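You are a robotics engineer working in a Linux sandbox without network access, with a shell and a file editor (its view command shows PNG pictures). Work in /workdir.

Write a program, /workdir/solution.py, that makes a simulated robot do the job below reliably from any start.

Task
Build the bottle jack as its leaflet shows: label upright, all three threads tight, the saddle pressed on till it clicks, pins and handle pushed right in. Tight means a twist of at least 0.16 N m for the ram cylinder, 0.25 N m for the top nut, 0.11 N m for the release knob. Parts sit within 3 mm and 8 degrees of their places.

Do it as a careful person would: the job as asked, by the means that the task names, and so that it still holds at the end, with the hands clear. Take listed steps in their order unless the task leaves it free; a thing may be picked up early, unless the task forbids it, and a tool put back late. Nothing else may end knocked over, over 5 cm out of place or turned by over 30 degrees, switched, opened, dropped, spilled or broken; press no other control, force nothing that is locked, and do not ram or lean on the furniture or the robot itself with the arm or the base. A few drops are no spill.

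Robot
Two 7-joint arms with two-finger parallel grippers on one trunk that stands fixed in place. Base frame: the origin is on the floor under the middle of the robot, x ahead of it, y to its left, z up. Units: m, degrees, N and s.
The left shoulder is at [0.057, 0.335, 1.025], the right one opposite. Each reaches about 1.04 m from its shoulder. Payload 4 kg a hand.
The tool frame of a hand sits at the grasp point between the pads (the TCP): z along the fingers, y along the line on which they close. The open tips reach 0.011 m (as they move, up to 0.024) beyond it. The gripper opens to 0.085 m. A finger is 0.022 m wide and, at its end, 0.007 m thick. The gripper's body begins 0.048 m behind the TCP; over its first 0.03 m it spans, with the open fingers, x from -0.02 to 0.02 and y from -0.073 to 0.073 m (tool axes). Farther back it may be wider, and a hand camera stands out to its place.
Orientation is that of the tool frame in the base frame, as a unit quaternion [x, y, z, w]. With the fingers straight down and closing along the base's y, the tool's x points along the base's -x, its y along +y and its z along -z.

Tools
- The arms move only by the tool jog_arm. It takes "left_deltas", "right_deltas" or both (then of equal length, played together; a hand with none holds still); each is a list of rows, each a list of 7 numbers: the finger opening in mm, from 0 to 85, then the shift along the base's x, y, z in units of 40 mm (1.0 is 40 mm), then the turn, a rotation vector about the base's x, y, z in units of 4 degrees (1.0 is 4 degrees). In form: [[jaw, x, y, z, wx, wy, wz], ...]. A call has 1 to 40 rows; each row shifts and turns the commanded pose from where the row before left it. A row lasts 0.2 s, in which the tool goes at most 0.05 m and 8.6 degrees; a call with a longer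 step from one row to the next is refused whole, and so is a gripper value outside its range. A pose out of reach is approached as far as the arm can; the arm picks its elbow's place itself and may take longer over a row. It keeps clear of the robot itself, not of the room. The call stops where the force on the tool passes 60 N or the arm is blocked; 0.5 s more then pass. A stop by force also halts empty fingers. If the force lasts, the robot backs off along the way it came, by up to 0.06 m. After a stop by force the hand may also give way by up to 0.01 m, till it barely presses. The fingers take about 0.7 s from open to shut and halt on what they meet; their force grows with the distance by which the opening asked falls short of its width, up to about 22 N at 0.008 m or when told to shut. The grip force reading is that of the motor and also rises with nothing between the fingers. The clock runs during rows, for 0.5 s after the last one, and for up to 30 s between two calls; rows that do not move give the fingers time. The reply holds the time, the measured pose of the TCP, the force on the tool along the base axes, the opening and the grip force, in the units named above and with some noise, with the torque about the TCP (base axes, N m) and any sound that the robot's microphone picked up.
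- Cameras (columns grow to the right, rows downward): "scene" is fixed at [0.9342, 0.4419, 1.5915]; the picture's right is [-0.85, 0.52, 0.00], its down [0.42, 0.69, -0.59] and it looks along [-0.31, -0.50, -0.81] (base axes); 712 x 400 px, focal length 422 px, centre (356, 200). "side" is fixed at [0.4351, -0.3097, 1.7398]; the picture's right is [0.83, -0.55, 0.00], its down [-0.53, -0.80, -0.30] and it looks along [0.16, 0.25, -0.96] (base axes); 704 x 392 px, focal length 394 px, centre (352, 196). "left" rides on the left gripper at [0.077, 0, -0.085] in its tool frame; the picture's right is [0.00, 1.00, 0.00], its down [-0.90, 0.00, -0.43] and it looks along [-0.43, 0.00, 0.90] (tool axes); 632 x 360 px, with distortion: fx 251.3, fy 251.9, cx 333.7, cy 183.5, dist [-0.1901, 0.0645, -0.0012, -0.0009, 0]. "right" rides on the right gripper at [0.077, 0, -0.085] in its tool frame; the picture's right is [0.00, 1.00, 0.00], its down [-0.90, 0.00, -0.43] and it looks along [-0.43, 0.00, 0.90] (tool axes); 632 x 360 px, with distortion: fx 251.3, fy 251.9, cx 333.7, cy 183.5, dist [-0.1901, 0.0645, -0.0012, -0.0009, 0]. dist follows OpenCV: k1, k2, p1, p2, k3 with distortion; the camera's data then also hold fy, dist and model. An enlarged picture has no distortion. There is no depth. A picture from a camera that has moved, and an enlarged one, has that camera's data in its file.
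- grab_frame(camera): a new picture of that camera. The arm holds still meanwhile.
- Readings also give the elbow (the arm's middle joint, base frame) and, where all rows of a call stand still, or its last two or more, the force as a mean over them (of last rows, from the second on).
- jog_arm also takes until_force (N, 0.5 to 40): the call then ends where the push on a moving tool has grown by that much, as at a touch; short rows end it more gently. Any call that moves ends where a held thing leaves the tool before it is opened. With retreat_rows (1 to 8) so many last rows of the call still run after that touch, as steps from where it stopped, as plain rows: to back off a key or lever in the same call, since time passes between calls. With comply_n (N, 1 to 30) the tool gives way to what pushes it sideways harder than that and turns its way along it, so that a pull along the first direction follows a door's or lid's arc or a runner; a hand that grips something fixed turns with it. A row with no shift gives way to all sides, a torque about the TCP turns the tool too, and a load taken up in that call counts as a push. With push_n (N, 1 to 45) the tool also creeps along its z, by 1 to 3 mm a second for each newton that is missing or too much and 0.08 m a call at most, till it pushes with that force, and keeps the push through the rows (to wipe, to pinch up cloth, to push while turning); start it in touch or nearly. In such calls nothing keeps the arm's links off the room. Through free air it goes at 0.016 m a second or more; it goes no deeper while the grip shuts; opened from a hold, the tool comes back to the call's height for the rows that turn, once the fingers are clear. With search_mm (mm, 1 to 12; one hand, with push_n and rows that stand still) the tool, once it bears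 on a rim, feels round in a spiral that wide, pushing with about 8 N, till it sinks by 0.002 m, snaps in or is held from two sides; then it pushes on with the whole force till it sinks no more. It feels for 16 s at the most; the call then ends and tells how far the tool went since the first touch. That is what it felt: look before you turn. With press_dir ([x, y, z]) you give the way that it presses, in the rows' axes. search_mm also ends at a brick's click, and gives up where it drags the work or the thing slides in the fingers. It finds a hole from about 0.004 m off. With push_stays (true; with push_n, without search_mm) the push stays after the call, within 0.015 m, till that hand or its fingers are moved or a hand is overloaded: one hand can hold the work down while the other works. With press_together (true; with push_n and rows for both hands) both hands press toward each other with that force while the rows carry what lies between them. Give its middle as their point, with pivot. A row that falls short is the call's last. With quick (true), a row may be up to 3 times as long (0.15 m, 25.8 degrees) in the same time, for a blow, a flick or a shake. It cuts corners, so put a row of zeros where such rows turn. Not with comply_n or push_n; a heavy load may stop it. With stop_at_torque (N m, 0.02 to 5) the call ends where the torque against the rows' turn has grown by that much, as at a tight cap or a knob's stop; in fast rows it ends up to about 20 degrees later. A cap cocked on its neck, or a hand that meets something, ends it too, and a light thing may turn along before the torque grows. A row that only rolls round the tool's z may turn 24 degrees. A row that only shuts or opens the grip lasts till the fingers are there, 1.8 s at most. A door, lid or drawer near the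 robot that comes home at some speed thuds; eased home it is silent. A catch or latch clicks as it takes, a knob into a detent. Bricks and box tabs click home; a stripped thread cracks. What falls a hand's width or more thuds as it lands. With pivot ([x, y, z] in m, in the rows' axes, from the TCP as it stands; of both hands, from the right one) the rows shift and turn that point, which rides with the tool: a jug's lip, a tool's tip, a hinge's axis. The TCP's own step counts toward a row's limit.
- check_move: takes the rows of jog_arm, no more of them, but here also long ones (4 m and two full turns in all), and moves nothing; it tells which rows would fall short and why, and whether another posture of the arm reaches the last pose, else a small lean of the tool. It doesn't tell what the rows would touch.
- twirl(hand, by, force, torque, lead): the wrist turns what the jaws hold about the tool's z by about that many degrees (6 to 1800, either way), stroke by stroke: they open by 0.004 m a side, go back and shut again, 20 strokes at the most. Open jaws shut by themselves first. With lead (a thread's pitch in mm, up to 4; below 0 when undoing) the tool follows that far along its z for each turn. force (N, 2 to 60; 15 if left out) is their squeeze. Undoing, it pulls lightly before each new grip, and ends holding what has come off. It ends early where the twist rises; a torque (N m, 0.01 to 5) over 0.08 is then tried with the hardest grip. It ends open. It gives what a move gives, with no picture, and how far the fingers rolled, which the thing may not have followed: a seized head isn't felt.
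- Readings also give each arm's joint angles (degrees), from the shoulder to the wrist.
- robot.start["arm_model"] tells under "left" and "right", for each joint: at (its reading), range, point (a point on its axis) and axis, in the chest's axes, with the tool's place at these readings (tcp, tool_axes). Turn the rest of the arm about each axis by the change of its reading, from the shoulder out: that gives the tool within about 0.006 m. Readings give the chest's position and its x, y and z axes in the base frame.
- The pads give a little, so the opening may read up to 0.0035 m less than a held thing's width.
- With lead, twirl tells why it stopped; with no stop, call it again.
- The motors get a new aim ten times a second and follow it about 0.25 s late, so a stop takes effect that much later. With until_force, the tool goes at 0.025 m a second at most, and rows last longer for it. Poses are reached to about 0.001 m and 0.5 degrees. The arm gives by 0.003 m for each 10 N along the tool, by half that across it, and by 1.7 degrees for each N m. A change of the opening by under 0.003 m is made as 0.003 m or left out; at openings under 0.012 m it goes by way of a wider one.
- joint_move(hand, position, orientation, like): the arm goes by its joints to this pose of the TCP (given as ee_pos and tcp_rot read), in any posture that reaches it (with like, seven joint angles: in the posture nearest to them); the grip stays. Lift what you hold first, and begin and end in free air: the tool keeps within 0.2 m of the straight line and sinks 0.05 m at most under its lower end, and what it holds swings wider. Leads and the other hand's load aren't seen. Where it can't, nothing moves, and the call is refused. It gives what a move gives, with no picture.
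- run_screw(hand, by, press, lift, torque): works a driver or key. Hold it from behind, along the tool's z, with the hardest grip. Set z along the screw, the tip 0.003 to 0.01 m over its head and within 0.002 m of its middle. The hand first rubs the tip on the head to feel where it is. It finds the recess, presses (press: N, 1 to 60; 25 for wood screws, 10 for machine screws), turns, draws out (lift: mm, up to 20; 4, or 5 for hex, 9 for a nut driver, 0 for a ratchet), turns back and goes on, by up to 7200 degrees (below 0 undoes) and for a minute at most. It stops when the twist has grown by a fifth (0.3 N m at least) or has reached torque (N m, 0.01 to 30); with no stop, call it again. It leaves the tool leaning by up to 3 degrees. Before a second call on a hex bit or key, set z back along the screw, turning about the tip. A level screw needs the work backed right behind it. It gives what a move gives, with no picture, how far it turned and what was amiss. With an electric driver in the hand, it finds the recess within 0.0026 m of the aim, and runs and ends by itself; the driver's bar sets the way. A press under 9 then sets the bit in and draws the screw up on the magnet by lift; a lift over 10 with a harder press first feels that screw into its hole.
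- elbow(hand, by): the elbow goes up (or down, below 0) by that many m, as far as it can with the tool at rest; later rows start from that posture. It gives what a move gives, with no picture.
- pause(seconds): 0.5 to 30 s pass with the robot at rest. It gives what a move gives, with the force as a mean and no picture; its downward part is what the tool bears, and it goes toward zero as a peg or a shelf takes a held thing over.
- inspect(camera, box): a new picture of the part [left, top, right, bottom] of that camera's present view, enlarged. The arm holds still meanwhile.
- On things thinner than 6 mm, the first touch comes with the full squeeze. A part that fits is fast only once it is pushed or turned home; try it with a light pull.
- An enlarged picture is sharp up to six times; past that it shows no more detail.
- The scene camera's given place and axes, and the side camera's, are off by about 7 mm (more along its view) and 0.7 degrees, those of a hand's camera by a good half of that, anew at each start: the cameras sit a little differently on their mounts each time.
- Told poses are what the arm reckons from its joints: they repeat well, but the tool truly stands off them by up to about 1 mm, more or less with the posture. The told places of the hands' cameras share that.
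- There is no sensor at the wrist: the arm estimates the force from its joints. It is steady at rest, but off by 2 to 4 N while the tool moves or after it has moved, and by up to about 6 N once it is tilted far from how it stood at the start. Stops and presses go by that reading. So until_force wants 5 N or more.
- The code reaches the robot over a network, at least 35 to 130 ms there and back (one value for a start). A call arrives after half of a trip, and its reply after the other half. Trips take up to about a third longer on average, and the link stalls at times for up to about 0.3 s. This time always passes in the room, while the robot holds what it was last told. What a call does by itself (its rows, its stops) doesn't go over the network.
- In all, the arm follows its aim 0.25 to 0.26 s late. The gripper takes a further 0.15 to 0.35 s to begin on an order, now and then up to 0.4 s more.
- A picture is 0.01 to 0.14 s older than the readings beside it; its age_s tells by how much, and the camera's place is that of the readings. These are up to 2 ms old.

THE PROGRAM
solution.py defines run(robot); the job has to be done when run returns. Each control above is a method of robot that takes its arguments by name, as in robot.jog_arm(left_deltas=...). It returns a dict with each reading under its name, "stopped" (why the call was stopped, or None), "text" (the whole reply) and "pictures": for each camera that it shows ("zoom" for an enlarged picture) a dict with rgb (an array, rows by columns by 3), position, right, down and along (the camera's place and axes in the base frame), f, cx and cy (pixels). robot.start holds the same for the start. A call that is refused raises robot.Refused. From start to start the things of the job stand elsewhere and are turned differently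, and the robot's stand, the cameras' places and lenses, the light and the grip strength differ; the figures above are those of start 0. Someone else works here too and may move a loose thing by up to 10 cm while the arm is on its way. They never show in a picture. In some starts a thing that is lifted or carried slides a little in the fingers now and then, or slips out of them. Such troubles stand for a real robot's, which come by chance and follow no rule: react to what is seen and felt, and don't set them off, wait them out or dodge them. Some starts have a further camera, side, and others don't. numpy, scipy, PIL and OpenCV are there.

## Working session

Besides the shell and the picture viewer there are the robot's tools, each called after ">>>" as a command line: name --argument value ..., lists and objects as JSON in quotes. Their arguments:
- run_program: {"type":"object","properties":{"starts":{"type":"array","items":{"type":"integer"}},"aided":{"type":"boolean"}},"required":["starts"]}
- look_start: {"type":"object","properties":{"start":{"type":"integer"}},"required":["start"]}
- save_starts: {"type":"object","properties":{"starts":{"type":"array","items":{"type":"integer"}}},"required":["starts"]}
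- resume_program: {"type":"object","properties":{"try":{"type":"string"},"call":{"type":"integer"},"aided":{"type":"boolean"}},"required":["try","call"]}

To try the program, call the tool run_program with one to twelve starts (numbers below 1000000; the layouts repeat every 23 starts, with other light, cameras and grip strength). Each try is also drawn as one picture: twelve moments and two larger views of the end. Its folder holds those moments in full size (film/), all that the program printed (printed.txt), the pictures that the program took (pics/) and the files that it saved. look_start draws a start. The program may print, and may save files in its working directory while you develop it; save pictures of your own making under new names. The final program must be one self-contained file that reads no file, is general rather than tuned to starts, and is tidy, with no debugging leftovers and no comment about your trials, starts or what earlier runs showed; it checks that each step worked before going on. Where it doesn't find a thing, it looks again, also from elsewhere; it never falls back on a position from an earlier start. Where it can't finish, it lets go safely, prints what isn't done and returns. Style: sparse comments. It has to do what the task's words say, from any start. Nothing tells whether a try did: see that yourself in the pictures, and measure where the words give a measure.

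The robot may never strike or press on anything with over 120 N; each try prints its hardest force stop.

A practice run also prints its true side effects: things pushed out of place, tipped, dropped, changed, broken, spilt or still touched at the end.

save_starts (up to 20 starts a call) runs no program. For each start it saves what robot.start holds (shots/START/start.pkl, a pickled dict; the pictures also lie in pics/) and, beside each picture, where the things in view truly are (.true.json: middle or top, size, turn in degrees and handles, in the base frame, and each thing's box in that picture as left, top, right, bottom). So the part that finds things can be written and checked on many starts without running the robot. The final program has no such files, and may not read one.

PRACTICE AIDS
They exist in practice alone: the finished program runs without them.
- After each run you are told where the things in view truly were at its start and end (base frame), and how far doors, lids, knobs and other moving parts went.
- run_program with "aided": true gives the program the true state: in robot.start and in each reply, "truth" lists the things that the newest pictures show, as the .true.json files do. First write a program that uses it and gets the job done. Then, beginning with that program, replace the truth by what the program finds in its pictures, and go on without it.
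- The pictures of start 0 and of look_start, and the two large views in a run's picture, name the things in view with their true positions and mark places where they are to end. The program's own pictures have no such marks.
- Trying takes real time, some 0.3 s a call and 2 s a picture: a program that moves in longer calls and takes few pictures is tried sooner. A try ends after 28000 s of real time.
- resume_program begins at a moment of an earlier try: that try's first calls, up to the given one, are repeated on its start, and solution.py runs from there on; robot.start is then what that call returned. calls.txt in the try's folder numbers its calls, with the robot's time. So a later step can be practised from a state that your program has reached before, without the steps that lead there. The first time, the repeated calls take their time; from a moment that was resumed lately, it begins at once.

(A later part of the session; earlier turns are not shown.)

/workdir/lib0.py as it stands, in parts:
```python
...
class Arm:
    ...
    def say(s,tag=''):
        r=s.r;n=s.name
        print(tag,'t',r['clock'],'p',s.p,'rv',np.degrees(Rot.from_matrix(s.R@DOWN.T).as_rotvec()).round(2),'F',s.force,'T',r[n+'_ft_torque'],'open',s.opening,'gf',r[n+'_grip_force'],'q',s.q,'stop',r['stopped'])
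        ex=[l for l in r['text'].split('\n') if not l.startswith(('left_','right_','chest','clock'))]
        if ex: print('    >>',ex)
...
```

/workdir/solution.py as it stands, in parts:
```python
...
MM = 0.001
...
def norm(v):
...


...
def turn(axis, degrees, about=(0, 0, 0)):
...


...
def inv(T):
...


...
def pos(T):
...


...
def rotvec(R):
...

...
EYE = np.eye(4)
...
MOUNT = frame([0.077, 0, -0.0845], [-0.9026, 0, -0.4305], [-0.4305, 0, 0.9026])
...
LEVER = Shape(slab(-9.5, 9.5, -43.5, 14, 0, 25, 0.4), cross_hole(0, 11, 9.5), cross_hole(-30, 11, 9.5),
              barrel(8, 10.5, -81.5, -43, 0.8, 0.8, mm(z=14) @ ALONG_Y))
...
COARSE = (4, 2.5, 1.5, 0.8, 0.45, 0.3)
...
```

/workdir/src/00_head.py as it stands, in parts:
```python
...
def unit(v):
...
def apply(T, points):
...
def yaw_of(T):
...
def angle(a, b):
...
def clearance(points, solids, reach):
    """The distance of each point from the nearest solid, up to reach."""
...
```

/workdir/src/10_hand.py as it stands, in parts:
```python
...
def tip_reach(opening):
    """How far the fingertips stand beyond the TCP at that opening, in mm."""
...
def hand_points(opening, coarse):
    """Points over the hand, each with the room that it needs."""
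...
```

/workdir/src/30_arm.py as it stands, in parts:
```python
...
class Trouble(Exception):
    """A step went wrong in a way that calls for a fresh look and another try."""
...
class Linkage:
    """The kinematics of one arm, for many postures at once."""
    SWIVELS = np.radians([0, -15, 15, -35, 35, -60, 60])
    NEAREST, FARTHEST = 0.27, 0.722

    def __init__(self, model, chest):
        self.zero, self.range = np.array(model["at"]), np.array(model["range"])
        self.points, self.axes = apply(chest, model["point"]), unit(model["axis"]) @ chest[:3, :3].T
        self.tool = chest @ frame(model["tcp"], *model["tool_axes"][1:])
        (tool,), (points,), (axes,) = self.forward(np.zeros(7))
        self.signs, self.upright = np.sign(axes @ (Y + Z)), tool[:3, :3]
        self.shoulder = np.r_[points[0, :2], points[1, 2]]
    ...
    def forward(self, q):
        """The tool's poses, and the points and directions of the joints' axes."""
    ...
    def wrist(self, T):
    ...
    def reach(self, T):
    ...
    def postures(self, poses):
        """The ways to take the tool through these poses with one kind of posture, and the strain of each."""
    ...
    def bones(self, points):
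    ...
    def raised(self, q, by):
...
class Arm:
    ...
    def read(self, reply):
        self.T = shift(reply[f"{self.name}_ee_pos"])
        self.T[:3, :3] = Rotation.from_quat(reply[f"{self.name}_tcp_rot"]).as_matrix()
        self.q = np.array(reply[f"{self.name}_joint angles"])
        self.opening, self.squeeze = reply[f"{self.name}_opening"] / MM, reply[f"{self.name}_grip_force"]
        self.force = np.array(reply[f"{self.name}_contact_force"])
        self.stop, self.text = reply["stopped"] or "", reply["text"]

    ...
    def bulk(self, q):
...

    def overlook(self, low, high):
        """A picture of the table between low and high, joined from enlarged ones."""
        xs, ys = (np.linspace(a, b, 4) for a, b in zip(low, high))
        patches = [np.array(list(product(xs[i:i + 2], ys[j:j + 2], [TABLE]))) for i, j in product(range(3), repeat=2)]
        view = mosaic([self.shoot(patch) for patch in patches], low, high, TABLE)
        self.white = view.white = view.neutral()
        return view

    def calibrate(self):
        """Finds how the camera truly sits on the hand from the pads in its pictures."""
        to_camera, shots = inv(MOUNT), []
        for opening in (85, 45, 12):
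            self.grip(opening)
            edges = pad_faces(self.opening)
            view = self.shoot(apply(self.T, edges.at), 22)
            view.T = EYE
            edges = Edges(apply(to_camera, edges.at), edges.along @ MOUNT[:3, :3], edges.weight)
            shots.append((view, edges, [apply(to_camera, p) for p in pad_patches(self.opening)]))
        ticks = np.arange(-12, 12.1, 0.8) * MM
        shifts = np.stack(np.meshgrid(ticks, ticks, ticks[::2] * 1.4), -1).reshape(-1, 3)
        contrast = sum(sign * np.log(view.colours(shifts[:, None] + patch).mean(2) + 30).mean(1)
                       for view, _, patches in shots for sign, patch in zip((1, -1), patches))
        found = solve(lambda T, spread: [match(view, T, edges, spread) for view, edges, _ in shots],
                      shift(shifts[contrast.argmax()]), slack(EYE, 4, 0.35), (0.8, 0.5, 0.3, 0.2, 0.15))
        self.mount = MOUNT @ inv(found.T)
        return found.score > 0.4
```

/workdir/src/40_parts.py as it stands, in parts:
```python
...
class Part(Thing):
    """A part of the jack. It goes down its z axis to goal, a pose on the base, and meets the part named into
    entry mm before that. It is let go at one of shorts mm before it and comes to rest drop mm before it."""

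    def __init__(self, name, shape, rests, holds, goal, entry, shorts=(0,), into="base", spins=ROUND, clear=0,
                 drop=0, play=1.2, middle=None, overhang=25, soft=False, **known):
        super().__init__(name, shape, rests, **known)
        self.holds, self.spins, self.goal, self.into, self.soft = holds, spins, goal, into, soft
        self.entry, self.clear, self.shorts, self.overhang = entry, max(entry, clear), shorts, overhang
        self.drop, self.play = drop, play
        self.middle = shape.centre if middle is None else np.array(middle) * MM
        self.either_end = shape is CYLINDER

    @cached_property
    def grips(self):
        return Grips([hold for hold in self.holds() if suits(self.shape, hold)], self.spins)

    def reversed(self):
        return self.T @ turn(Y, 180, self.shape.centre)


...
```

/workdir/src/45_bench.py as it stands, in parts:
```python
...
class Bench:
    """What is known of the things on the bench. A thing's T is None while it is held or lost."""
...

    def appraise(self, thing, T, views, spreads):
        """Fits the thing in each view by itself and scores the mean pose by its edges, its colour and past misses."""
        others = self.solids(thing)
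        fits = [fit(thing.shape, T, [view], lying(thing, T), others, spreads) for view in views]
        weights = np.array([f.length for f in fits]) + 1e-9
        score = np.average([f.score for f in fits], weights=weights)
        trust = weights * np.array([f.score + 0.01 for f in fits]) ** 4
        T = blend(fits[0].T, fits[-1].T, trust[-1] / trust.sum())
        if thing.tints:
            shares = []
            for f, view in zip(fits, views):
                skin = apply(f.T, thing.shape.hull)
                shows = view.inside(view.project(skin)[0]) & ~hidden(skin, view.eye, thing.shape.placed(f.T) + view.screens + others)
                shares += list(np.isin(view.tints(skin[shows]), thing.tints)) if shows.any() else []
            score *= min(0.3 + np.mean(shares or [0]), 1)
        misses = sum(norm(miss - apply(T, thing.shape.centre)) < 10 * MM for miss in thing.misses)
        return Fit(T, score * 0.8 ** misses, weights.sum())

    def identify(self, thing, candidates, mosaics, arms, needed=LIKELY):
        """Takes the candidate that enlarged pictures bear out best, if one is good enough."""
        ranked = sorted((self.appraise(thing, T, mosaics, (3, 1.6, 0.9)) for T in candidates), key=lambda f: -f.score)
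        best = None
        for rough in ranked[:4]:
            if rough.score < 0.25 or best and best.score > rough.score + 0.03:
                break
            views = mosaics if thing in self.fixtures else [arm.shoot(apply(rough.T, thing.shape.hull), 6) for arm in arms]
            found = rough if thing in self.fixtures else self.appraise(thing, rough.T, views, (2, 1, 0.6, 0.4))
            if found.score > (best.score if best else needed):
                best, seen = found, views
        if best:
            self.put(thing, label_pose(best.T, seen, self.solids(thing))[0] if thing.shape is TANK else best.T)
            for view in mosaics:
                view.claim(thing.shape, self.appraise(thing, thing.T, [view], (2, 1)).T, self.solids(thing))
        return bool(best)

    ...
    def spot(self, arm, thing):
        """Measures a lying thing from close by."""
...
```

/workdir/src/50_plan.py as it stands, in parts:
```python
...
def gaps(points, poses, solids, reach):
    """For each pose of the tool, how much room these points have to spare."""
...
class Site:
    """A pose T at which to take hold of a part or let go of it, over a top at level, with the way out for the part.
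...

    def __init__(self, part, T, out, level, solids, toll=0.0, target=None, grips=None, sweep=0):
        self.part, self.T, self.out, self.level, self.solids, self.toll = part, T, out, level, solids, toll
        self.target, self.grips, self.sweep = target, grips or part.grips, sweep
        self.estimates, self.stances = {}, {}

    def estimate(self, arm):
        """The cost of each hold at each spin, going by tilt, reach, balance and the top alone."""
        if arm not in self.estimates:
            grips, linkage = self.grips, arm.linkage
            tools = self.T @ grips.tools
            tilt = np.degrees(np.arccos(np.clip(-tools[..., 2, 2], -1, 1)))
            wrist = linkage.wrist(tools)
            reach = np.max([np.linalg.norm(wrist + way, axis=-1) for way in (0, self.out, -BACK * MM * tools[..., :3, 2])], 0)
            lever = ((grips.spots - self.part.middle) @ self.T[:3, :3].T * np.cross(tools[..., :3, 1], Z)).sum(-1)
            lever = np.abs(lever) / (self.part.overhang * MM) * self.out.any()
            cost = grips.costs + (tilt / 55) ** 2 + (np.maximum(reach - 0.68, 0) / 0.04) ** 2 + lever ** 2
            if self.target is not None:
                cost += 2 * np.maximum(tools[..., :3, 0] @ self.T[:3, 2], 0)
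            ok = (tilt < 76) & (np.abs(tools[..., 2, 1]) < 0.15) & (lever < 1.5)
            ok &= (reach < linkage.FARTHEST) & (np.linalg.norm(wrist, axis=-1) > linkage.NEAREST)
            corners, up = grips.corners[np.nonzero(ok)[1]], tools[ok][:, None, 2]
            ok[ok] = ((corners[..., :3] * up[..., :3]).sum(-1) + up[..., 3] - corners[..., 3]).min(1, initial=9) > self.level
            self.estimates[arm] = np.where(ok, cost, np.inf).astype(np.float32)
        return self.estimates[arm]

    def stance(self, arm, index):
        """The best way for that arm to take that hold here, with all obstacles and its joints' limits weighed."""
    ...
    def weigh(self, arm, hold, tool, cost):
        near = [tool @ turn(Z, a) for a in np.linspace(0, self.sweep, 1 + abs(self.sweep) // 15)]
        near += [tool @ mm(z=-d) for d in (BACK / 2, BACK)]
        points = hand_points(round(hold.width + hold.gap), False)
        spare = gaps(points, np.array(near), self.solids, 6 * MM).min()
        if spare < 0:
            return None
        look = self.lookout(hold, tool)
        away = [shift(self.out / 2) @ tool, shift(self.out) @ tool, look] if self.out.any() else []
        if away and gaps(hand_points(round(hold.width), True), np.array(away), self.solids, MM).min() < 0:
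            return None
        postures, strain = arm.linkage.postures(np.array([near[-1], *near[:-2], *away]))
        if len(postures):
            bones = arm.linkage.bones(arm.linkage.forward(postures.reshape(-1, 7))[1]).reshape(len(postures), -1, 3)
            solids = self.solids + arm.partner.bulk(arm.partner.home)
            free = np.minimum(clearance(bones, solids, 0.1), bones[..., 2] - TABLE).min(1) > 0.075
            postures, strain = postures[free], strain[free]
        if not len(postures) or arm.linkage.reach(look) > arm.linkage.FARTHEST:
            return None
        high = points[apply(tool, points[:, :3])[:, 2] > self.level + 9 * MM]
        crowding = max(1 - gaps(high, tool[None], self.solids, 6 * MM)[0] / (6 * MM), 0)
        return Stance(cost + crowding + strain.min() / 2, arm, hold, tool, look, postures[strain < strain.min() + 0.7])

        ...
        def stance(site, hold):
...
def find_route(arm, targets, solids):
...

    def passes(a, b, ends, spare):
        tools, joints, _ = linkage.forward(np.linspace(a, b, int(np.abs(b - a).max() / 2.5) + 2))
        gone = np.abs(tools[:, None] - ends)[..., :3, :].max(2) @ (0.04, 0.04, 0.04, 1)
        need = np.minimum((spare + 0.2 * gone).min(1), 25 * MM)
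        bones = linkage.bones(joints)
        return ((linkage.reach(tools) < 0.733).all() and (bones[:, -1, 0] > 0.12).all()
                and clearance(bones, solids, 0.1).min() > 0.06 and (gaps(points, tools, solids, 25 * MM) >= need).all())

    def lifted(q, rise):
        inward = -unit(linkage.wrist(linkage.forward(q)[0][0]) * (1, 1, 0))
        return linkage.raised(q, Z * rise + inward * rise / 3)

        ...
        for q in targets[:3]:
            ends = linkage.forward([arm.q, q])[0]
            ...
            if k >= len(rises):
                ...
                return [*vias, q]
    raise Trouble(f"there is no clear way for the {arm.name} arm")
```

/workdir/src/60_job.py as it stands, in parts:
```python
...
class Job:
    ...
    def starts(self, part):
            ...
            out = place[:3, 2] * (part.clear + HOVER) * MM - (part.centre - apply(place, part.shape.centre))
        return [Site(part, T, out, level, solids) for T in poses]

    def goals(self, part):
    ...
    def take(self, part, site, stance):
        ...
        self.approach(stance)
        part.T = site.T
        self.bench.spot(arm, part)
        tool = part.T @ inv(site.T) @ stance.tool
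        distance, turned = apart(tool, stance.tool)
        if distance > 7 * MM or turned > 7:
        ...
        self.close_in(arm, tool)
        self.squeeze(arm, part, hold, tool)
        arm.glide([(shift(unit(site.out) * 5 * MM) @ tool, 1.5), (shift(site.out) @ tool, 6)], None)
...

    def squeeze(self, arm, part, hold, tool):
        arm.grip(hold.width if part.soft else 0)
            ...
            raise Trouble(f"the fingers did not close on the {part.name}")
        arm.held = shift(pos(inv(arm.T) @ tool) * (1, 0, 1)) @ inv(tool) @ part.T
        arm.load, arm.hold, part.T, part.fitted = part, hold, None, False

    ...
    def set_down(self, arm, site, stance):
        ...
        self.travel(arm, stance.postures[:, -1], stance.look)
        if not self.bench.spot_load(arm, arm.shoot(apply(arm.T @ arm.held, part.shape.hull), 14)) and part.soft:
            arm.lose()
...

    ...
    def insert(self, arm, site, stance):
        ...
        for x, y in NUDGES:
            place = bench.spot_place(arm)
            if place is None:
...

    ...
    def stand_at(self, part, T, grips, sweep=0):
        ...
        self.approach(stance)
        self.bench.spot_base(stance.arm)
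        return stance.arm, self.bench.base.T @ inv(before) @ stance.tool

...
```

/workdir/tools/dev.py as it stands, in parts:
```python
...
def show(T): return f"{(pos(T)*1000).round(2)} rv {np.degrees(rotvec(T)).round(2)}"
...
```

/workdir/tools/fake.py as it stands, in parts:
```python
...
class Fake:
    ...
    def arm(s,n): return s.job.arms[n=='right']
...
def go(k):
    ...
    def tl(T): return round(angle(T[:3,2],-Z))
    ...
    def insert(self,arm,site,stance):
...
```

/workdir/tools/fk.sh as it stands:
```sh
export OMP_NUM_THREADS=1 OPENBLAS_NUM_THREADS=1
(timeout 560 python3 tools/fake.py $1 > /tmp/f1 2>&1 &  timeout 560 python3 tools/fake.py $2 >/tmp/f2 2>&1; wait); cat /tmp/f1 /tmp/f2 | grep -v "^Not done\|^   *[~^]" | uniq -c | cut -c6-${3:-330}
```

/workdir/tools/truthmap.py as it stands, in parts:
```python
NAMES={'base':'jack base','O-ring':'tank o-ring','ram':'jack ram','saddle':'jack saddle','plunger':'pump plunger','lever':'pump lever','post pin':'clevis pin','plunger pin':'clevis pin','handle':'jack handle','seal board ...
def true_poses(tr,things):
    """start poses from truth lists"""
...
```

```bash
cd /workdir; python3 - <<'E'
p='/workdir/src/50_plan.py'; s=open(p).read()
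a=s.index("    def lifted(q, rise):"); b=s.index('    raise Trouble(f"there is no clear way')
s=s[:a]+'''    def lifted(q, rise, back):
        tool = linkage.forward(q)[0][0]
        inward = -unit(linkage.wrist(tool) * (1, 1, 0)) * (linkage.reach(tool) > 0.62)
        return linkage.raised(q, rise * unit(Z + inward / 3 - back * tool[:3, 2]))

    rng = np.random.default_rng(0)
    rises = [(0, 0), (0.06, 0), (0, 0.06), (0.06, 0.06), (0.12, 0.06), (0.06, 0.12), (0.14, 0.14), (0.22, 0.22)]
    for k, (first, second) in enumerate(rises + list(rng.uniform(0.03, 0.25, (60, 2)))):
        for q, back in product(targets[:2], (0, 4)):
            ends = linkage.forward([arm.q, q])[0]
            spare = np.minimum(gaps(points, ends, solids, 25 * MM) * 0.6, 25 * MM) - MM
            vias = [lifted(end, rise, back) for end, rise in ((arm.q, first), (q, second)) if rise]
            if k >= len(rises):
                vias.insert(1, lifted(np.mean(vias, axis=0) + rng.normal(0, 12, 7), 0.1, 0))
            if all(passes(a, b, ends, spare, 3 / (15 + k)) for a, b in zip([arm.q, *vias], [*vias, q])):
                return [*vias, q]
'''+s[b:]
s=s.replace("def passes(a, b, ends, spare):","def passes(a, b, ends, spare, ramp):").replace("spare + 0.2 * gone","spare + ramp * gone")
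open(p,'w').write(s)
E
sh tools/fk.sh "1 2 3 4 8 9 10 11" "13 15 16 17 18 19"
```

```text
 7 post pin: there is no clear way for the left arm
 1 1 cpu 30s robot 953s calls 394 drag [0. 0.] knob r0/0 1.2|O-ri l0/0 1.0|cyli> r0/0 6.4|cyli l45/45 1.9|tank r0/0 0.7|ram l15/15 1.2|nut l0/0 1.2|ring r0/0 1.2|sadd r0/0 1.7|plun r0/0 0.5|leve r0/0 0.6|pin l60/60 5.2|pin l60/60 5.2|pin l60/60 5.2|pin l60/60 5.2|pin l60/60 5.2|pin l60/60 5.2|pin l60/60 5.2
 1 2 cpu 9s robot 700s calls 311 drag [0. 0.] knob r0/0 1.3|O-ri l0/0 1.1|cyli l45/45 2.5|tank l0/0 0.4|ram l0/0 1.0|nut l0/0 1.0|ring l0/0 1.4|sadd r15/15 1.3|plun r0/0 0.5|leve l0/0 0.6|pin l75/75 6.3|pin r0/0 4.6|hand r0/0 2.2
 1 3 cpu 7s robot 646s calls 291 drag [0. 0.] knob l0/0 1.0|O-ri l0/0 1.1|cyli l45/45 1.9|tank l0/0 0.8|ram l0/0 1.0|nut l0/0 1.2|ring l0/0 1.4|sadd l15/15 1.4|plun r0/0 0.5|leve l0/0 1.0|pin l30/30 3.2|pin l15/15 4.3|hand r0/0 2.2
 1 4 cpu 8s robot 675s calls 304 drag [0. 0.] knob r0/0 1.0|O-ri l0/0 0.9|cyli l45/45 1.9|tank l15/15 0.6|ram l15/15 1.0|nut l0/0 1.1|ring l0/0 1.3|sadd r0/0 1.5|plun r0/0 0.5|leve r0/0 0.6|pin r30/30 4.0|pin r0/0 4.5|hand r0/0 2.4
 1 8 cpu 10s robot 756s calls 330 drag [0. 0.] knob r0/0 1.2|O-ri l0/0 1.1|cyli l30/60 2.9|tank l15/15 0.6|ram l0/0 0.8|nut l0/0 1.0|ring l0/0 1.4|sadd l15/15 1.6|plun r0/0 0.5|leve l0/0 0.6|pin l45/45 3.8|pin r0/0 4.5|hand r0/0 2.4
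 1 9 cpu 8s robot 878s calls 370 drag [-32. -12.] knob r0/0 1.2|O-ri l0/0 1.6|cyli l45/45 1.9|tank r30/30 1.3|ram l15/15 1.4|nut l15/15 1.3|ring l10/10 2.6|sadd r15/15 1.5|plun r0/0 0.5|leve r0/0 0.6|pin r30/30 4.0|pin r0/0 4.5|hand r0/0 2.4
 1 10 cpu 8s robot 881s calls 371 drag [-32. -12.] knob r30/30 1.7|O-ri l0/0 1.7|cyli l45/45 2.0|tank l15/15 1.8|ram l15/15 1.2|nut l15/15 1.3|ring l10/10 2.6|sadd r30/30 1.9|plun r0/0 0.5|leve r0/0 0.6|pin r30/30 3.7|pin r0/0 4.5|hand r0/0 2.5
 1 11 cpu 7s robot 733s calls 319 drag [0. 0.] knob r0/0 1.0|O-ri r0/0 0.9|cyli l45/45 1.9|tank l15/15 0.4|ram r15/15 1.0|nut r0/0 1.2|ring r0/0 1.2|sadd r0/0 2.2|plun r0/0 0.5|leve r0/0 0.6|pin r15/15 6.4|pin r0/0 4.5|hand r0/0 2.2
 7 post pin: there is no clear way for the left arm
 1 13 cpu 21s robot 863s calls 361 drag [0. 0.] knob r0/0 1.0|O-ri l0/0 1.1|cyli r45/45 1.9|tank l15/15 0.4|ram l15/15 1.2|nut r0/0 1.0|ring r0/0 1.5|sadd r0/0 1.9|plun r0/0 0.5|leve r0/0 0.6|pin l45/45 3.8|pin l45/45 3.8|pin l45/45 3.8|pin l45/45 3.8|pin l45/45 3.8|pin l45/45 3.8|pin l45/45 3.8
 7 post pin: there is no clear way for the left arm
 1 15 cpu 35s robot 833s calls 352 drag [0. 0.] knob r0/0 1.0|O-ri r0/0 0.9|cyli l45/45 2.6|tank l15/15 1.0|ram r15/15 1.0|nut r0/0 1.2|ring r0/0 1.1|sadd r0/0 1.9|plun r0/0 0.5|leve r0/0 0.6|pin l75/75 6.6|pin l75/75 6.6|pin l75/75 6.6|pin l75/75 6.6|pin l75/75 6.6|pin l75/75 6.6|pin l75/75 6.6
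 1 16 cpu 9s robot 757s calls 335 drag [-20. -36.] knob r30/30 1.7|O-ri r0/0 1.2|cyli l45/45 1.9|tank l15/15 1.3|ram l30/30 1.4|nut l15/15 1.5|ring l10/10 3.1|sadd r15/15 1.3|plun r0/0 0.5|leve r0/0 0.6|pin r30/30 3.9|pin r0/0 4.5|hand r0/0 2.4
 1 Traceback (most recent call last):
 1   File "/workdir/tools/fake.py", line 64, in <module>
 1     for k in map(int,sys.argv[1:]): go(k)
 1   File "/workdir/tools/fake.py", line 33, in go
 1     if 'base' not in TP: TP['base']=shift(*{0:(0.689,-0.04),1:(0.589,-0.09),2:(0.589,0.01),3:(0.589,0.01)}[k],0.74)@mm(10,34)
 1 KeyError: 17
```

```bash
cd /workdir; export OMP_NUM_THREADS=1 OPENBLAS_NUM_THREADS=1; sed -i 's/3:(0.589,0.01)}\[k\]/3:(0.589,0.01)}.get(k,(0.639,-0.04))/' tools/fake.py; cat > /tmp/a.py <<'E'
import sys; sys.path.insert(0,'tools')
import fake, dev
from dev import *
P=Job.plan
def plan(self,part):
    if part.name=='post pin':
        a=self.arms[1]; S=self.starts(part)[0]; H=part.grips.holds
        for G in self.goals(part):
            c=S.estimate(a).min(0)+G.estimate(a).min(0)
            rows=[]
            for i in np.argsort(c)[:200]:
                rows.append((S.stance(a,i).cost+G.stance(a,i).cost,c[i],i))
            for t,cc,i in sorted(rows)[:4]+rows[:7]:
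                h=H[i]; sp=G.estimate(a)[:,i].argmin(); tool=G.T@G.grips.tools[sp,i]
                tip=apply(h.T,Z*tip_reach(16)*MM)*1000
                print(f'{t:.1f} {cc:.1f} hold {h.cost:.2f} t',round(angle(h.T[:3,2],-Z)),'tip',tip.round(1)[[0,2]],'S',round(S.stance(a,i).cost,1),'G',round(G.stance(a,i).cost,1),'gap',(1000*gaps(hand_points(25,False),tool[None],G.solids,.01)).round(1),len(a.linkage.postures([tool])[0]))
            print()
        raise SystemExit
    return P(self,part)
Job.plan=plan
fake.go(13)
E
python3 /tmp/a.py
```

```text
inf 1.5 hold 0.56 t 90 tip [ 4. 35.] S 1.3 G inf gap [-9.6] 7
inf 1.5 hold 0.56 t 90 tip [ 6. 35.] S 1.3 G inf gap [-9.6] 7
inf 1.5 hold 0.56 t 90 tip [ 9. 35.] S 1.3 G inf gap [-8.2] 7
inf 1.5 hold 0.56 t 90 tip [ 4. 38.] S 1.3 G inf gap [-9.1] 7
inf 1.5 hold 0.56 t 90 tip [ 4. 35.] S 1.3 G inf gap [-9.6] 7
inf 1.5 hold 0.56 t 90 tip [ 9. 38.] S 1.3 G inf gap [-8.9] 7
inf 1.5 hold 0.56 t 90 tip [ 6. 35.] S 1.3 G inf gap [-9.6] 7
inf 1.5 hold 0.56 t 90 tip [ 6. 38.] S 1.3 G inf gap [-9.1] 7
inf 1.5 hold 0.56 t 90 tip [ 4. 38.] S 1.3 G inf gap [-9.1] 7
inf 1.5 hold 0.56 t 90 tip [ 9. 35.] S 1.3 G inf gap [-8.2] 7
inf 1.6 hold 0.56 t 105 tip [ 3.9 36. ] S 1.4 G inf gap [-12.7] 7

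4.8 3.0 hold 1.14 t 75 tip [ 5.2 41.8] S 2.6 G 2.2 gap [1.7] 9
4.9 3.0 hold 1.14 t 75 tip [ 7.1 41.3] S 2.6 G 2.3 gap [1.2] 9
5.1 3.0 hold 1.14 t 75 tip [10.  40.5] S 2.7 G 2.4 gap [0.5] 9
6.7 4.9 hold 1.14 t 75 tip [-5.2 41.8] S 2.6 G 4.1 gap [1.7] 8
inf 1.5 hold 0.56 t 90 tip [ 4. 35.] S 1.3 G inf gap [-9.6] 7
inf 1.5 hold 0.56 t 90 tip [ 9. 38.] S 1.3 G inf gap [-8.4] 7
inf 1.5 hold 0.56 t 90 tip [ 6. 35.] S 1.3 G inf gap [-9.6] 7
inf 1.5 hold 0.56 t 90 tip [ 6. 38.] S 1.3 G inf gap [-10.] 7
inf 1.5 hold 0.56 t 90 tip [ 4. 38.] S 1.3 G inf gap [-10.] 7
inf 1.5 hold 0.56 t 90 tip [ 9. 35.] S 1.3 G inf gap [-8.9] 7
inf 1.6 hold 0.56 t 105 tip [ 3.9 36. ] S 1.4 G inf gap [-12.6] 7
```

```bash
cd /workdir; export OMP_NUM_THREADS=1 OPENBLAS_NUM_THREADS=1; python3 - <<'E'
s=open('/tmp/a.py').read()
s=s.replace("for i in np.argsort(c)[:200]:","for i in [i for i in np.argsort(c) if abs(angle(H[i].T[:3,2],-Z)-60)<1][:9]:").replace("sorted(rows)[:4]+rows[:7]","rows").replace("len(a.linkage.postures([tool])[0]))","a.linkage.postures([tool])[0][:1,0].round(),[round(1000*gaps(hand_points(25,False),tool[None],t.solids,.01)[0],1) for t in self.bench.things.values()])").replace("for G in self.goals(part):","for G in self.goals(part)[:1]:")
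open('/tmp/a.py','w').write(s)
E
python3 /tmp/a.py | sed 's/np.float64//g'
```

```text
inf inf hold 0.56 t 60 tip [ 7.8 36.5] S inf G 1.9 gap [2.] [[ 32.  35.   0. 112.  66.  17. -93.]] [(10.0), (10.0), (7.3), (10.0), (10.0), (10.0), (2.0), (10.0), (4.5), (10.0), (10.0), (6.9), (3.4), (10.0), (10.0), (10.0)]
inf inf hold 0.56 t 60 tip [-7.8 36.5] S inf G 3.6 gap [2.] [[ 32.  35.  -0. 112.  66.  17.  87.]] [(10.0), (10.0), (7.3), (10.0), (10.0), (10.0), (2.0), (10.0), (4.5), (10.0), (10.0), (6.9), (3.4), (10.0), (10.0), (10.0)]
inf inf hold 0.56 t 60 tip [-3.5 33. ] S inf G inf gap [-1.3] [[ 32.  35.  -0. 111.  63.  17.  90.]] [(10.0), (10.0), (4.0), (10.0), (10.0), (10.0), (-1.3), (10.0), (-0.9), (10.0), (10.0), (3.4), (-0.1), (10.0), (10.0), (10.0)]
inf inf hold 0.81 t 60 tip [ 6.  37.3] S inf G 2.0 gap [2.7] [[ 32.  35.   0. 112.  65.  17. -93.]] [(10.0), (10.0), (8.0), (10.0), (10.0), (10.0), (2.7), (10.0), (3.7), (10.0), (10.0), (7.7), (4.2), (10.0), (10.0), (10.0)]
inf inf hold 0.81 t 60 tip [-1.  28.7] S inf G inf gap [-4.5] [[ 32.  35.  -0. 110.  60.  18.  93.]] [(10.0), (10.0), (1.7), (10.0), (10.0), (6.9), (-2.0), (10.0), (-4.0), (10.0), (10.0), (-0.8), (-4.5), (10.0), (10.0), (10.0)]
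inf inf hold 0.56 t 60 tip [ 7.8 30.5] S inf G inf gap [-3.5] [[ 32.  35.  -0. 111.  64.  17. -91.]] [(10.0), (10.0), (2.2), (10.0), (10.0), (8.5), (-3.5), (10.0), (-1.0), (10.0), (10.0), (0.9), (-2.6), (10.0), (10.0), (10.0)]
inf inf hold 0.56 t 60 tip [-7.8 30.5] S inf G inf gap [-3.5] [[ 32.  35.  -0. 111.  64.  17.  89.]] [(10.0), (10.0), (2.2), (10.0), (10.0), (8.5), (-3.5), (10.0), (-1.0), (10.0), (10.0), (0.9), (-2.6), (10.0), (10.0), (10.0)]
inf inf hold 0.93 t 60 tip [-1.  31.7] S inf G inf gap [-2.8] [[ 32.  34.  -0. 111.  61.  17.  92.]] [(10.0), (10.0), (3.0), (10.0), (10.0), (9.5), (-1.9), (10.0), (-2.8), (10.0), (10.0), (2.0), (-1.5), (10.0), (10.0), (10.0)]
inf inf hold 0.81 t 60 tip [ 5.3 26.2] S inf G inf gap [-7.] [[ 31.  35.  -0. 110.  62.  17. -88.]] [(10.0), (10.0), (1.7), (10.0), (10.0), (4.7), (-3.0), (8.7), (-4.9), (10.0), (8.8), (-0.8), (-7.0), (10.0), (10.0), (10.0)]
```

```bash
cd /workdir; python3 - <<'E'
p='/workdir/src/50_plan.py'; s=open(p).read()
s=s.replace('''            if self.target is not None:
                cost += 2 * np.maximum(tools[..., :3, 0] @ self.T[:3, 2], 0)
            ok = (tilt < 76) & (np.abs(tools[..., 2, 1]) < 0.15) & (lever < 1.5)
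''','''            cost += (np.maximum(-arm.side * wrist[..., 1] - 0.35, 0) / 0.15) ** 2
            ok = (tilt < 76) & (lever < 1.5)
            if self.target is not None:
                cost += 2 * np.maximum(tools[..., :3, 0] @ self.T[:3, 2], 0)
            elif self.out.any():
                ok &= np.abs(tools[..., 2, 1]) < 0.15
''')
s=s.replace('''            solids = self.solids + arm.partner.bulk(arm.partner.home)
            free = np.minimum(clearance(bones, solids, 0.1), bones[..., 2] - TABLE).min(1) > 0.075
''','''            apart_from = clearance(bones, arm.partner.bulk(arm.partner.home), 0.12) - 0.025
            free = np.min([clearance(bones, self.solids, 0.1), bones[..., 2] - TABLE, apart_from], (0, 2)) > 0.075
''')
open(p,'w').write(s)
E
sh tools/fk.sh "1 2 11 17" "13 15 18 19"
```

```text
 1 1 cpu 11s robot 847s calls 363 drag [0. 0.] knob r0/0 1.2|O-ri l0/0 1.0|cyli> r0/0 6.4|cyli l45/45 1.9|tank r0/0 0.7|ram l15/15 1.2|nut l0/0 1.3|ring l0/0 1.8|sadd r0/0 1.7|plun r0/0 0.5|leve r0/0 0.6|pin r0/30 3.3|pin r0/15 2.9|hand r0/0 2.2
 1 2 cpu 8s robot 666s calls 296 drag [0. 0.] knob r0/0 1.3|O-ri l0/0 1.1|cyli l45/45 2.5|tank l0/0 0.4|ram l0/0 1.0|nut l0/0 1.1|ring l0/0 1.4|sadd r15/15 1.3|plun r0/0 0.5|leve r0/0 0.6|pin r0/30 3.4|pin r0/15 3.0|hand r0/0 2.2
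 1 11 cpu 7s robot 634s calls 287 drag [0. 0.] knob r0/0 1.0|O-ri r0/0 1.0|cyli l45/45 2.0|tank l15/15 0.4|ram r15/15 1.1|nut r0/0 1.2|ring r0/0 2.0|sadd r0/0 2.2|plun r0/0 0.5|leve r0/0 0.6|pin r0/30 3.3|pin r0/15 2.9|hand r0/0 2.2
 1 17 cpu 7s robot 707s calls 307 drag [0. 0.] knob r0/0 1.0|O-ri l0/0 1.1|cyli r45/45 1.9|tank l15/15 0.6|ram l15/15 1.2|nut l15/15 1.3|ring l0/0 2.4|sadd r0/0 2.8|plun r0/0 0.5|leve r0/0 0.6|pin r0/30 3.3|pin r0/15 2.9|hand r0/0 2.2
 1 13 cpu 9s robot 721s calls 317 drag [0. 0.] knob r0/0 1.0|O-ri l0/0 1.2|cyli r45/45 1.9|tank l15/15 0.4|ram l15/15 1.2|nut r0/0 1.4|ring l0/0 1.9|sadd r0/0 1.9|plun r0/0 0.5|leve r0/0 0.6|pin r0/30 3.3|pin r0/15 2.9|hand r0/0 2.4
 1 15 cpu 8s robot 669s calls 299 drag [0. 0.] knob r0/0 1.0|O-ri r0/0 1.2|cyli l45/45 2.6|tank l15/15 1.1|ram l15/15 1.1|nut r0/0 1.2|ring l10/10 2.7|sadd r0/0 1.9|plun r0/0 0.5|leve r0/0 0.6|pin r0/30 3.3|pin r0/15 2.9|hand r0/0 2.2
 7 lever: there is no way to take the lever to its place
 1 18 cpu 13s robot 703s calls 303 drag [0. 0.] knob r15/15 1.3|O-ri r0/0 0.9|cyli l30/60 2.6|tank l15/15 0.4|ram l15/15 1.1|nut l15/15 1.3|ring l0/0 2.4|sadd r0/0 2.8|plun r0/0 0.5
 1 19 cpu 7s robot 785s calls 334 drag [0. 0.] knob l15/15 1.1|O-ri l0/0 1.1|cyli r45/45 1.9|tank l15/15 0.7|ram l0/0 0.9|nut l0/0 1.0|ring l0/0 1.3|sadd r0/0 1.9|plun r0/0 0.5|leve r0/0 0.6|pin r15/33 2.7|pin r15/33 2.7|hand r0/0 2.0
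```

```bash
cd /workdir; python3 - <<'E'
import sys; sys.path.insert(0,'tools')
from fake import *
for k in range(20):
    tr=list({(t['name'],tuple(t['centre'])):t for f in glob.glob(f'shots/{k}/pics/*.true.json') for t in json.load(open(f))['things']}.values())
    b=Bench(); TP=true_poses(tr,b.things); t=[t for t in tr if t['name']=='pump lever'][0]
    if t['centre'][2]>0.76 or k==18: print(k,t['centre'],(apply(inv(TP['pump board']),t['centre'])*1000).round(),round(t['yaw']+90-yaw_of(TP['pump board'])),end='; ')
E
```

```text
4 [0.581, -0.282, 0.771] [-24.  30.  31.] 0; 5 [0.619, -0.338, 0.771] [-24.  32.  31.] 0; 6 [0.639, -0.154, 0.771] [-25.  32.  31.] 0; 7 [0.662, -0.314, 0.771] [-23.  31.  31.] 0; 11 [0.553, -0.336, 0.771] [-24.  31.  31.] 0; 16 [0.622, -0.254, 0.771] [-24.  31.  31.] 0; 17 [0.531, -0.265, 0.771] [-24.  31.  31.] 0; 18 [0.75, -0.101, 0.753] [ 96. 223.  13.] 26; 
```

```bash
cd /workdir; export OMP_NUM_THREADS=1 OPENBLAS_NUM_THREADS=1; cat > /tmp/a.py <<'E'
import sys; sys.path.insert(0,'tools')
import fake, dev
from dev import *
P=Job.plan
def plan(self,part):
    if part.name=='lever':
        print(show(part.T),show(self.bench.base.T))
        S=self.starts(part)[0]; H=part.grips.holds
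        for a in self.arms:
            c=S.estimate(a).min(0); print(a.name,np.isfinite(c).sum(),a.linkage.reach(S.T@S.grips.tools[0])[(S.T@S.grips.tools[0])[:,2,2]<-0.5].min())
            for i in np.argsort(c)[:8]:
                tool=S.T@S.grips.tools[0,i]
                print(round(c[i],1),tool[:3,2],a.linkage.reach(tool).round(3),S.stance(a,i).cost,(1000*gaps(hand_points(31,False),tool[None],S.solids,.01)).round(1))
        raise SystemExit
    return P(self,part)
Job.plan=plan
fake.go(18)
E
python3 /tmp/a.py
```

```text
[741.46 -69.12 740.  ] rv [ 0.  0. 15.] [649.  -6. 740.] rv [0. 0. 0.]
left 16 0.6273983722436235
0.8 [ 0.129 -0.483 -0.866] 0.697 inf [-8.3]
0.8 [ 0.129 -0.483 -0.866] 0.697 inf [3.4]
1.0 [ 0.183 -0.683 -0.707] 0.664 inf [-10.7]
1.0 [ 0.129 -0.483 -0.866] 0.703 inf [6.5]
1.0 [ 0.129 -0.483 -0.866] 0.703 inf [-11.1]
1.0 [ 0.183 -0.683 -0.707] 0.658 inf [-10.9]
1.2 [ 0.129 -0.483 -0.866] 0.689 inf [-7.1]
1.2 [ 0.129 -0.483 -0.866] 0.689 inf [-2.6]
right 0 0.7270758868477172
inf [ 0.129 -0.483  0.866] 0.938 inf [8.]
inf [ 0.183 -0.683  0.707] 0.925 inf [-16.5]
inf [ 0.224 -0.837  0.5  ] 0.908 inf [-16.8]
inf [ 0.25  -0.933  0.259] 0.885 inf [-16.7]
inf [ 0.259 -0.966 -0.   ] 0.859 inf [-16.]
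inf [ 0.25  -0.933 -0.259] 0.831 inf [-16.6]
inf [ 0.224 -0.837 -0.5  ] 0.803 inf [-10.7]
inf [ 0.183 -0.683 -0.707] 0.777 inf [-10.7]
```

```bash
cd /workdir; python3 - <<'E'
p='/workdir/src/50_plan.py'; s=open(p).read()
s=s.replace('''                ok &= np.abs(tools[..., 2, 1]) < 0.15
''','''                ok &= np.abs(tools[..., 2, 1]) < 0.27
                cost += 4 * np.abs(tools[..., 2, 1])
''')
s=s.replace("toll=0.0, target=None, grips=None, sweep=0):","toll=0.0, target=None, grips=None, sweep=0, lean=EYE):")
s=s.replace("self.part, self.T, self.out, self.level, self.solids, self.toll = part, T, out, level, solids, toll","self.part, self.T, self.out, self.level, self.solids, self.toll = part, T @ lean, out, level, solids, toll")
s=s.replace("self.target, self.grips, self.sweep = target, grips or part.grips, sweep","self.target, self.grips, self.sweep, self.lean = target, grips or part.grips, sweep, lean")
s=s.replace("(np.maximum(reach - 0.68, 0) / 0.04) ** 2","(np.maximum(reach - 0.68, 0) / 0.035) ** 3")
open(p,'w').write(s)
p='/workdir/src/30_arm.py'; s=open(p).read()
s=s.replace("NEAREST, FARTHEST = 0.27, 0.722","NEAREST, FARTHEST = 0.27, 0.729")
open(p,'w').write(s)
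p='/workdir/src/60_job.py'; s=open(p).read()
s=s.replace('''        return [Site(part, T, out, level, solids) for T in poses]
''','''        leans = [turn(Y, a, part.middle) for a in ((0, 12, -12) if part.shape is LEVER else (0,))]
        return [Site(part, T, out, level, solids, lean=lean) for T in poses for lean in leans]
''')
s=s.replace('''        part.T = site.T
        self.bench.spot(arm, part)
        tool = part.T @ inv(site.T) @ stance.tool
''','''        part.T = site.T @ inv(site.lean)
        self.bench.spot(arm, part)
        tool = part.T @ site.lean @ inv(site.T) @ stance.tool
''')
s=s.replace("self.squeeze(arm, part, hold, tool)","self.squeeze(arm, part, hold, tool, inv(stance.tool) @ site.T)").replace("def squeeze(self, arm, part, hold, tool):","def squeeze(self, arm, part, hold, tool, held):").replace("(1, 0, 1)) @ inv(tool) @ part.T","(1, 0, 1)) @ held")
open(p,'w').write(s)
E
sh tools/fk.sh "18" "0"
cat > src/90_dev.py <<'E'


# ---------------------------------------------------------------- DEV ONLY
import pickle, time, traceback
exec_truth = None
class Dev:
    truth = {}; calls = 0; clock = 0; rec = []; t0 = time.time(); log = None; troubles = []
def say(*a):
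    Dev.log = Dev.log or open("log.txt", "w")
    print(f"{Dev.calls:4d} {Dev.clock:5.0f}", *a, file=Dev.log, flush=True)
class Spy:
    def __init__(s, r): s.r = r; s.start = r.start; s.Refused = r.Refused
    def __getattr__(s, n):
        f = getattr(s.r, n)
        def g(**k):
            out = f(**k); Dev.calls += 1; Dev.clock = out.get("clock", Dev.clock)
            tr = out.get("truth")
            if tr is not None and n == "inspect": Dev.now = tr["things"] if isinstance(tr, dict) else tr
            heard = re.findall(r"heard[^\n]*", out["text"])
            if n == "twirl": say("  twirl", re.findall(r"rolled: \S+|stopped: [^\n]{0,70}", out["text"]), np.round(out[k["hand"] + "_ee_pos"], 4), out[k["hand"] + "_ft_torque"])
            elif out["stopped"] or heard: say("  ", n, re.sub(r"the force on the tool changed by as much as was asked", "touch", out["stopped"] or "")[:90], heard, [out.get(h + "_contact_force") for h in ("left", "right") if h + "_deltas" in k])
            return out
        return g
Dev.now = []
def err(thing, T):
    c = apply(T, thing.shape.centre); ts = [t for t in Dev.now if t["name"] == NAMES.get(thing.name, thing.name)]
    if not ts: return ""
    t = min(ts, key=lambda t: norm(c - t["centre"])); return f"e{np.round((c - t['centre']) * 1000, 1)} y{t['yaw']:.0f} t{t['tilt']}"
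def v3(v): return str(np.round(np.array(v) * 1000, 1))
def wrapm(cls, name):
    def deco(g):
        f = getattr(cls, name); setattr(cls, name, lambda *a, **k: g(f, *a, **k))
    return deco
_fit = fit; Dev.fits = []
def fit(shape, T, views, give, others=(), spreads=COARSE):
    f = _fit(shape, T, views, give, others, spreads); Dev.fits.append(f); return f
def scores():
    s = [round(f.score, 2) for f in Dev.fits]; Dev.fits = []; return f"s{s[0]}/{max(s)}x{len(s)}" if s else ""
def keep(kind, **k): Dev.rec.append(dict(kind=kind, call=Dev.calls, truth=Dev.now, **k))
def state(b): return {n: (t.T, t.fitted) for n, t in b.things.items()}
@wrapm(Arm, "shoot")
def _(f, arm, *a):
    v = f(arm, *a); Dev.rec.append(dict(kind="shot", call=Dev.calls, truth=Dev.now, f=v.f, centre=v.centre, T=v.T, tool=arm.T, opening=arm.opening, white=v.white, arm=arm.name)); return v
@wrapm(Arm, "overlook")
def _(f, arm, *a):
    v = f(arm, *a); keep("mosaic", png=cv2.imencode(".png", v.rgb)[1], blank=np.packbits(v.blank), f=v.f, centre=v.centre, T=v.T, tool=arm.T, white=v.white); return v
@wrapm(Arm, "calibrate")
def _(f, arm):
    ok = f(arm); d = inv(MOUNT) @ arm.mount; say("calibrate", arm.name, ok, v3(pos(d)), np.degrees(rotvec(d)).round(2)); return ok
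@wrapm(Bench, "appraise")
def _(f, b, thing, T, views, spreads):
    r = f(b, thing, T, views, spreads); Dev.app.append((len(spreads), r.score)); return r
Dev.app = []
@wrapm(Bench, "identify")
def _(f, b, thing, cands, *a):
    Dev.app = []; ok = f(b, thing, cands, *a); Dev.fits = []
    say(" identify", thing.name, ok, "rough", sorted([round(s, 2) for n, s in Dev.app if n == 3], reverse=True)[:4], "zoom", [round(s, 2) for n, s in Dev.app if n == 4], (v3(thing.centre) + f" yaw {yaw_of(thing.T):.0f} " + err(thing, thing.T)) if ok else ""); return ok
@wrapm(Bench, "survey")
def _(f, b, arms, due):
    t = time.time(); keep("survey", state=state(b), due=due.name); f(b, arms, due); say(f"survey {time.time() - t:.0f}s missing", [t.name for t in b.things.values() if t.T is None])
@wrapm(Bench, "spot")
def _(f, b, arm, thing):
    T = thing.T; Dev.fits = []; keep("spot", state=state(b), name=thing.name)
    try: f(b, arm, thing)
    finally: say(" spot", thing.name, scores(), "" if thing.T is None else "moved " + v3(thing.centre - apply(T, thing.shape.centre)) + " " + err(thing, thing.T))
@wrapm(Bench, "spot_base")
def _(f, b, arm, *a):
    T = b.base.T; Dev.fits = []; keep("base", state=state(b))
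    try: f(b, arm, *a)
    finally: say("  base", scores(), "moved", v3(pos(b.base.T) - pos(T)), f"yaw {yaw_of(b.base.T):.1f}", err(b.base, b.base.T))
@wrapm(Bench, "spot_load")
def _(f, b, arm, view):
    H = arm.held; Dev.fits = []; keep("load", state=state(b), name=arm.load.name, held=H); ok = f(b, arm, view); p = arm.load
    say("  load", p.name, ok, scores(), "slid", v3(apply(arm.held - H, p.shape.centre)), np.degrees(rotvec(arm.held @ inv(H))).round(1), err(p, arm.T @ arm.held)); return ok
@wrapm(Bench, "spot_place")
def _(f, b, arm):
    P = f(b, arm)
    if P is not None: d = inv(b.base.T @ arm.load.goal) @ P; say("  place", scores(), v3(pos(P) - pos(b.base.T @ arm.load.goal)), np.degrees(rotvec(d)).round(1))
    return P
@wrapm(Bench, "height")
def _(f, b, part, arms, around):
    Dev.fits = []; keep("height", state=state(b), name=part.name, around=around); h = f(b, part, arms, around); say(" height", part.name, h and round(h, 1), scores(), err(part, part.T)); return h
@wrapm(Job, "plan")
def _(f, job, part):
    t = time.time(); m = f(job, part); tl = lambda T: round(angle(T[:3, 2], -Z))
    say(f"PLAN {part.name} {'to goal' if m.end.target is not None else 'to stop ' + v3(pos(m.end.T))} {m.pick.arm.name} tilt {tl(m.pick.tool)}/{tl(m.place.tool)} w{m.pick.hold.width} cost {m.total:.1f} {time.time() - t:.0f}s"); return m
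@wrapm(Job, "squeeze")
def _(f, job, arm, part, hold, tool, held):
    try: f(job, arm, part, hold, tool, held)
    finally: say("  squeeze", round(arm.opening, 1), arm.squeeze, "F", arm.force, "off", v3(pos(inv(arm.T) @ tool)))
@wrapm(Job, "let_go")
def _(f, job, arm):
    p = arm.load; L = inv(job.bench.base.T @ p.goal) @ arm.T @ arm.held; say("  let go at", v3(pos(L)), "F", arm.force); f(job, arm)
@wrapm(Job, "press")
def _(f, job, part, *a):
    r = f(job, part, *a); say(" press", part.name, a, round(r[1], 1)); return r
_label = label_pose
def label_pose(T, views, others):
    r = _label(T, views, others); say("  label", round(yaw_of(r[0])), r[0][2, 2] > 0, r[1]); return r
_print = print
def print(*a, **k):
    if "file" not in k: say("!!", *a); Dev.troubles.append(a); return _print(Dev.calls, *a) if len(Dev.troubles) < 9 else None
    _print(*a, **k)
def run(robot):
    np.set_printoptions(suppress=True, linewidth=200)
    try: Job(Spy(robot)).run()
    except Exception: _print(traceback.format_exc()[-900:]); say(traceback.format_exc())
    pickle.dump(Dev.rec, open("rec.pkl", "wb")); _print(f"calls {Dev.calls} clock {Dev.clock:.0f} real {time.time() - Dev.t0:.0f}")
E
cat > tools/mk.sh <<'E'
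cd /workdir; (cat src/[0-8]*.py; head -1 tools/truthmap.py; cat src/90_dev.py) > solution.py; python3 -m py_compile solution.py && wc -l solution.py
E
sh tools/mk.sh
```

```text
 1 18 cpu 8s robot 790s calls 340 drag [0. 0.] knob r15/15 1.3|O-ri l0/0 0.9|cyli l30/60 2.6|tank l15/15 0.4|ram l15/15 1.1|nut l15/15 1.3|ring l10/10 2.3|sadd r15/15 2.8|plun r0/0 0.5|leve r12/0 1.7|pin r15/33 2.8|pin r0/15 2.9|hand r0/0 2.5
 1 0 cpu 9s robot 813s calls 353 drag [-24. -28.] knob r30/30 2.4|O-ri l10/10 2.2|cyli l45/45 2.1|tank l15/15 1.0|ram l30/30 1.4|nut l15/15 1.5|ring l10/10 2.8|sadd r15/15 2.6|plun r0/0 0.5|leve r15/15 1.3|pin r15/33 3.0|pin r0/15 2.9|hand r0/0 2.2
1918 solution.py
```

>>> run_program --starts '[4]' --aided true

```text
start 4: the program ran to its end; ended at 1863 s after 1088 calls; force stops 0; side effects: none; picture: runs/047_start4/film.png
truly, at the start (base frame, m): tank o-ring middle [0.453, 0.137, 0.769], turned -78.0 degrees; oil tank middle [0.712, 0.039, 0.79], turned 175.0 degrees; jack ram middle [0.53, 0.253, 0.82], turned -78.0 degrees; wiper ring middle [0.444, 0.232, 0.769], turned -78.0 degrees; pump plunger middle [0.646, -0.254, 0.786], turned -96.0 degrees; pump lever middle [0.581, -0.282, 0.771], turned -96.0 degrees; clevis pin middle [0.524, -0.246, 0.775], turned -96.0 degrees; clevis pin middle [0.519, -0.304, 0.775], turned -96.0 degrees; jack handle middle [0.595, -0.38, 0.778], turned -6.0 degrees; ram cylinder middle [0.404, -0.051, 0.756], turned -177.0 degrees; top nut middle [0.4, 0.038, 0.753], turned -19.0 degrees; jack saddle middle [0.705, -0.261, 0.758], turned -96.0 degrees; release knob middle [0.685, -0.128, 0.753], turned 163.0 degrees; jack parts board middle [0.533, 0.2, 0.755], turned -78.0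 degrees; jack base middle [0.589, -0.04, 0.788], turned -90.0 degrees; paste tin middle [0.559, 0.426, 0.749], turned -90.0 degrees
truly, at the end (base frame, m): tank o-ring middle [0.6, -0.006, 0.761], turned -180.0 degrees; oil tank middle [0.599, -0.007, 0.813], turned -90.0 degrees; jack ram middle [0.599, -0.006, 0.83], turned -76.0 degrees; wiper ring middle [0.6, -0.006, 0.887], turned 1.0 degrees; pump plunger middle [0.6, -0.091, 0.796], turned -89.0 degrees; pump lever middle [0.6, -0.095, 0.826], turned -90.0 degrees; clevis pin middle [0.6, -0.06, 0.824], turned -90.0 degrees; clevis pin middle [0.519, -0.304, 0.775], turned -96.0 degrees; jack handle middle [0.595, -0.38, 0.778], turned -6.0 degrees; ram cylinder middle [0.599, -0.006, 0.815], turned 160.0 degrees; top nut middle [0.599, -0.007, 0.876], turned -175.0 degrees; jack saddle middle [0.599, -0.006, 0.905], turned -58.0 degrees; release knob middle [0.556, -0.051, 0.771], turned -94.0 degrees; o-ring carton middle [0.459, 0.426, 0.75], turned -4.0 degrees; seal kit box left front ear middle [0.437, 0.587, 0.741], turned to -0.0 degrees (shut 90.0, open 0.0)
truly, parts that move: seal kit box left front ear turns from 90 (shut) to 0 (open) degrees: -0 at the start, -0 to -0 on the way, -0 at the end; seal kit box inner wall turns from 90 (shut) to 0 (open) degrees: -0 at the start, -0 to -0 on the way, -0 at the end
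169 O-ring: the O-ring is no longer in the fingers
751 plunger pin: the fingers did not close on the plunger pin
807 plunger pin: the fingers did not close on the plunger pin
861 plunger pin: the fingers did not close on the plunger pin
917 plunger pin: the fingers did not close on the plunger pin
973 plunger pin: the fingers did not close on the plunger pin
1029 plunger pin: the fingers did not close on the plunger pin
1083 plunger pin: the fingers did not close on the plunger pin
calls 1088 clock 1863 real 1990
```

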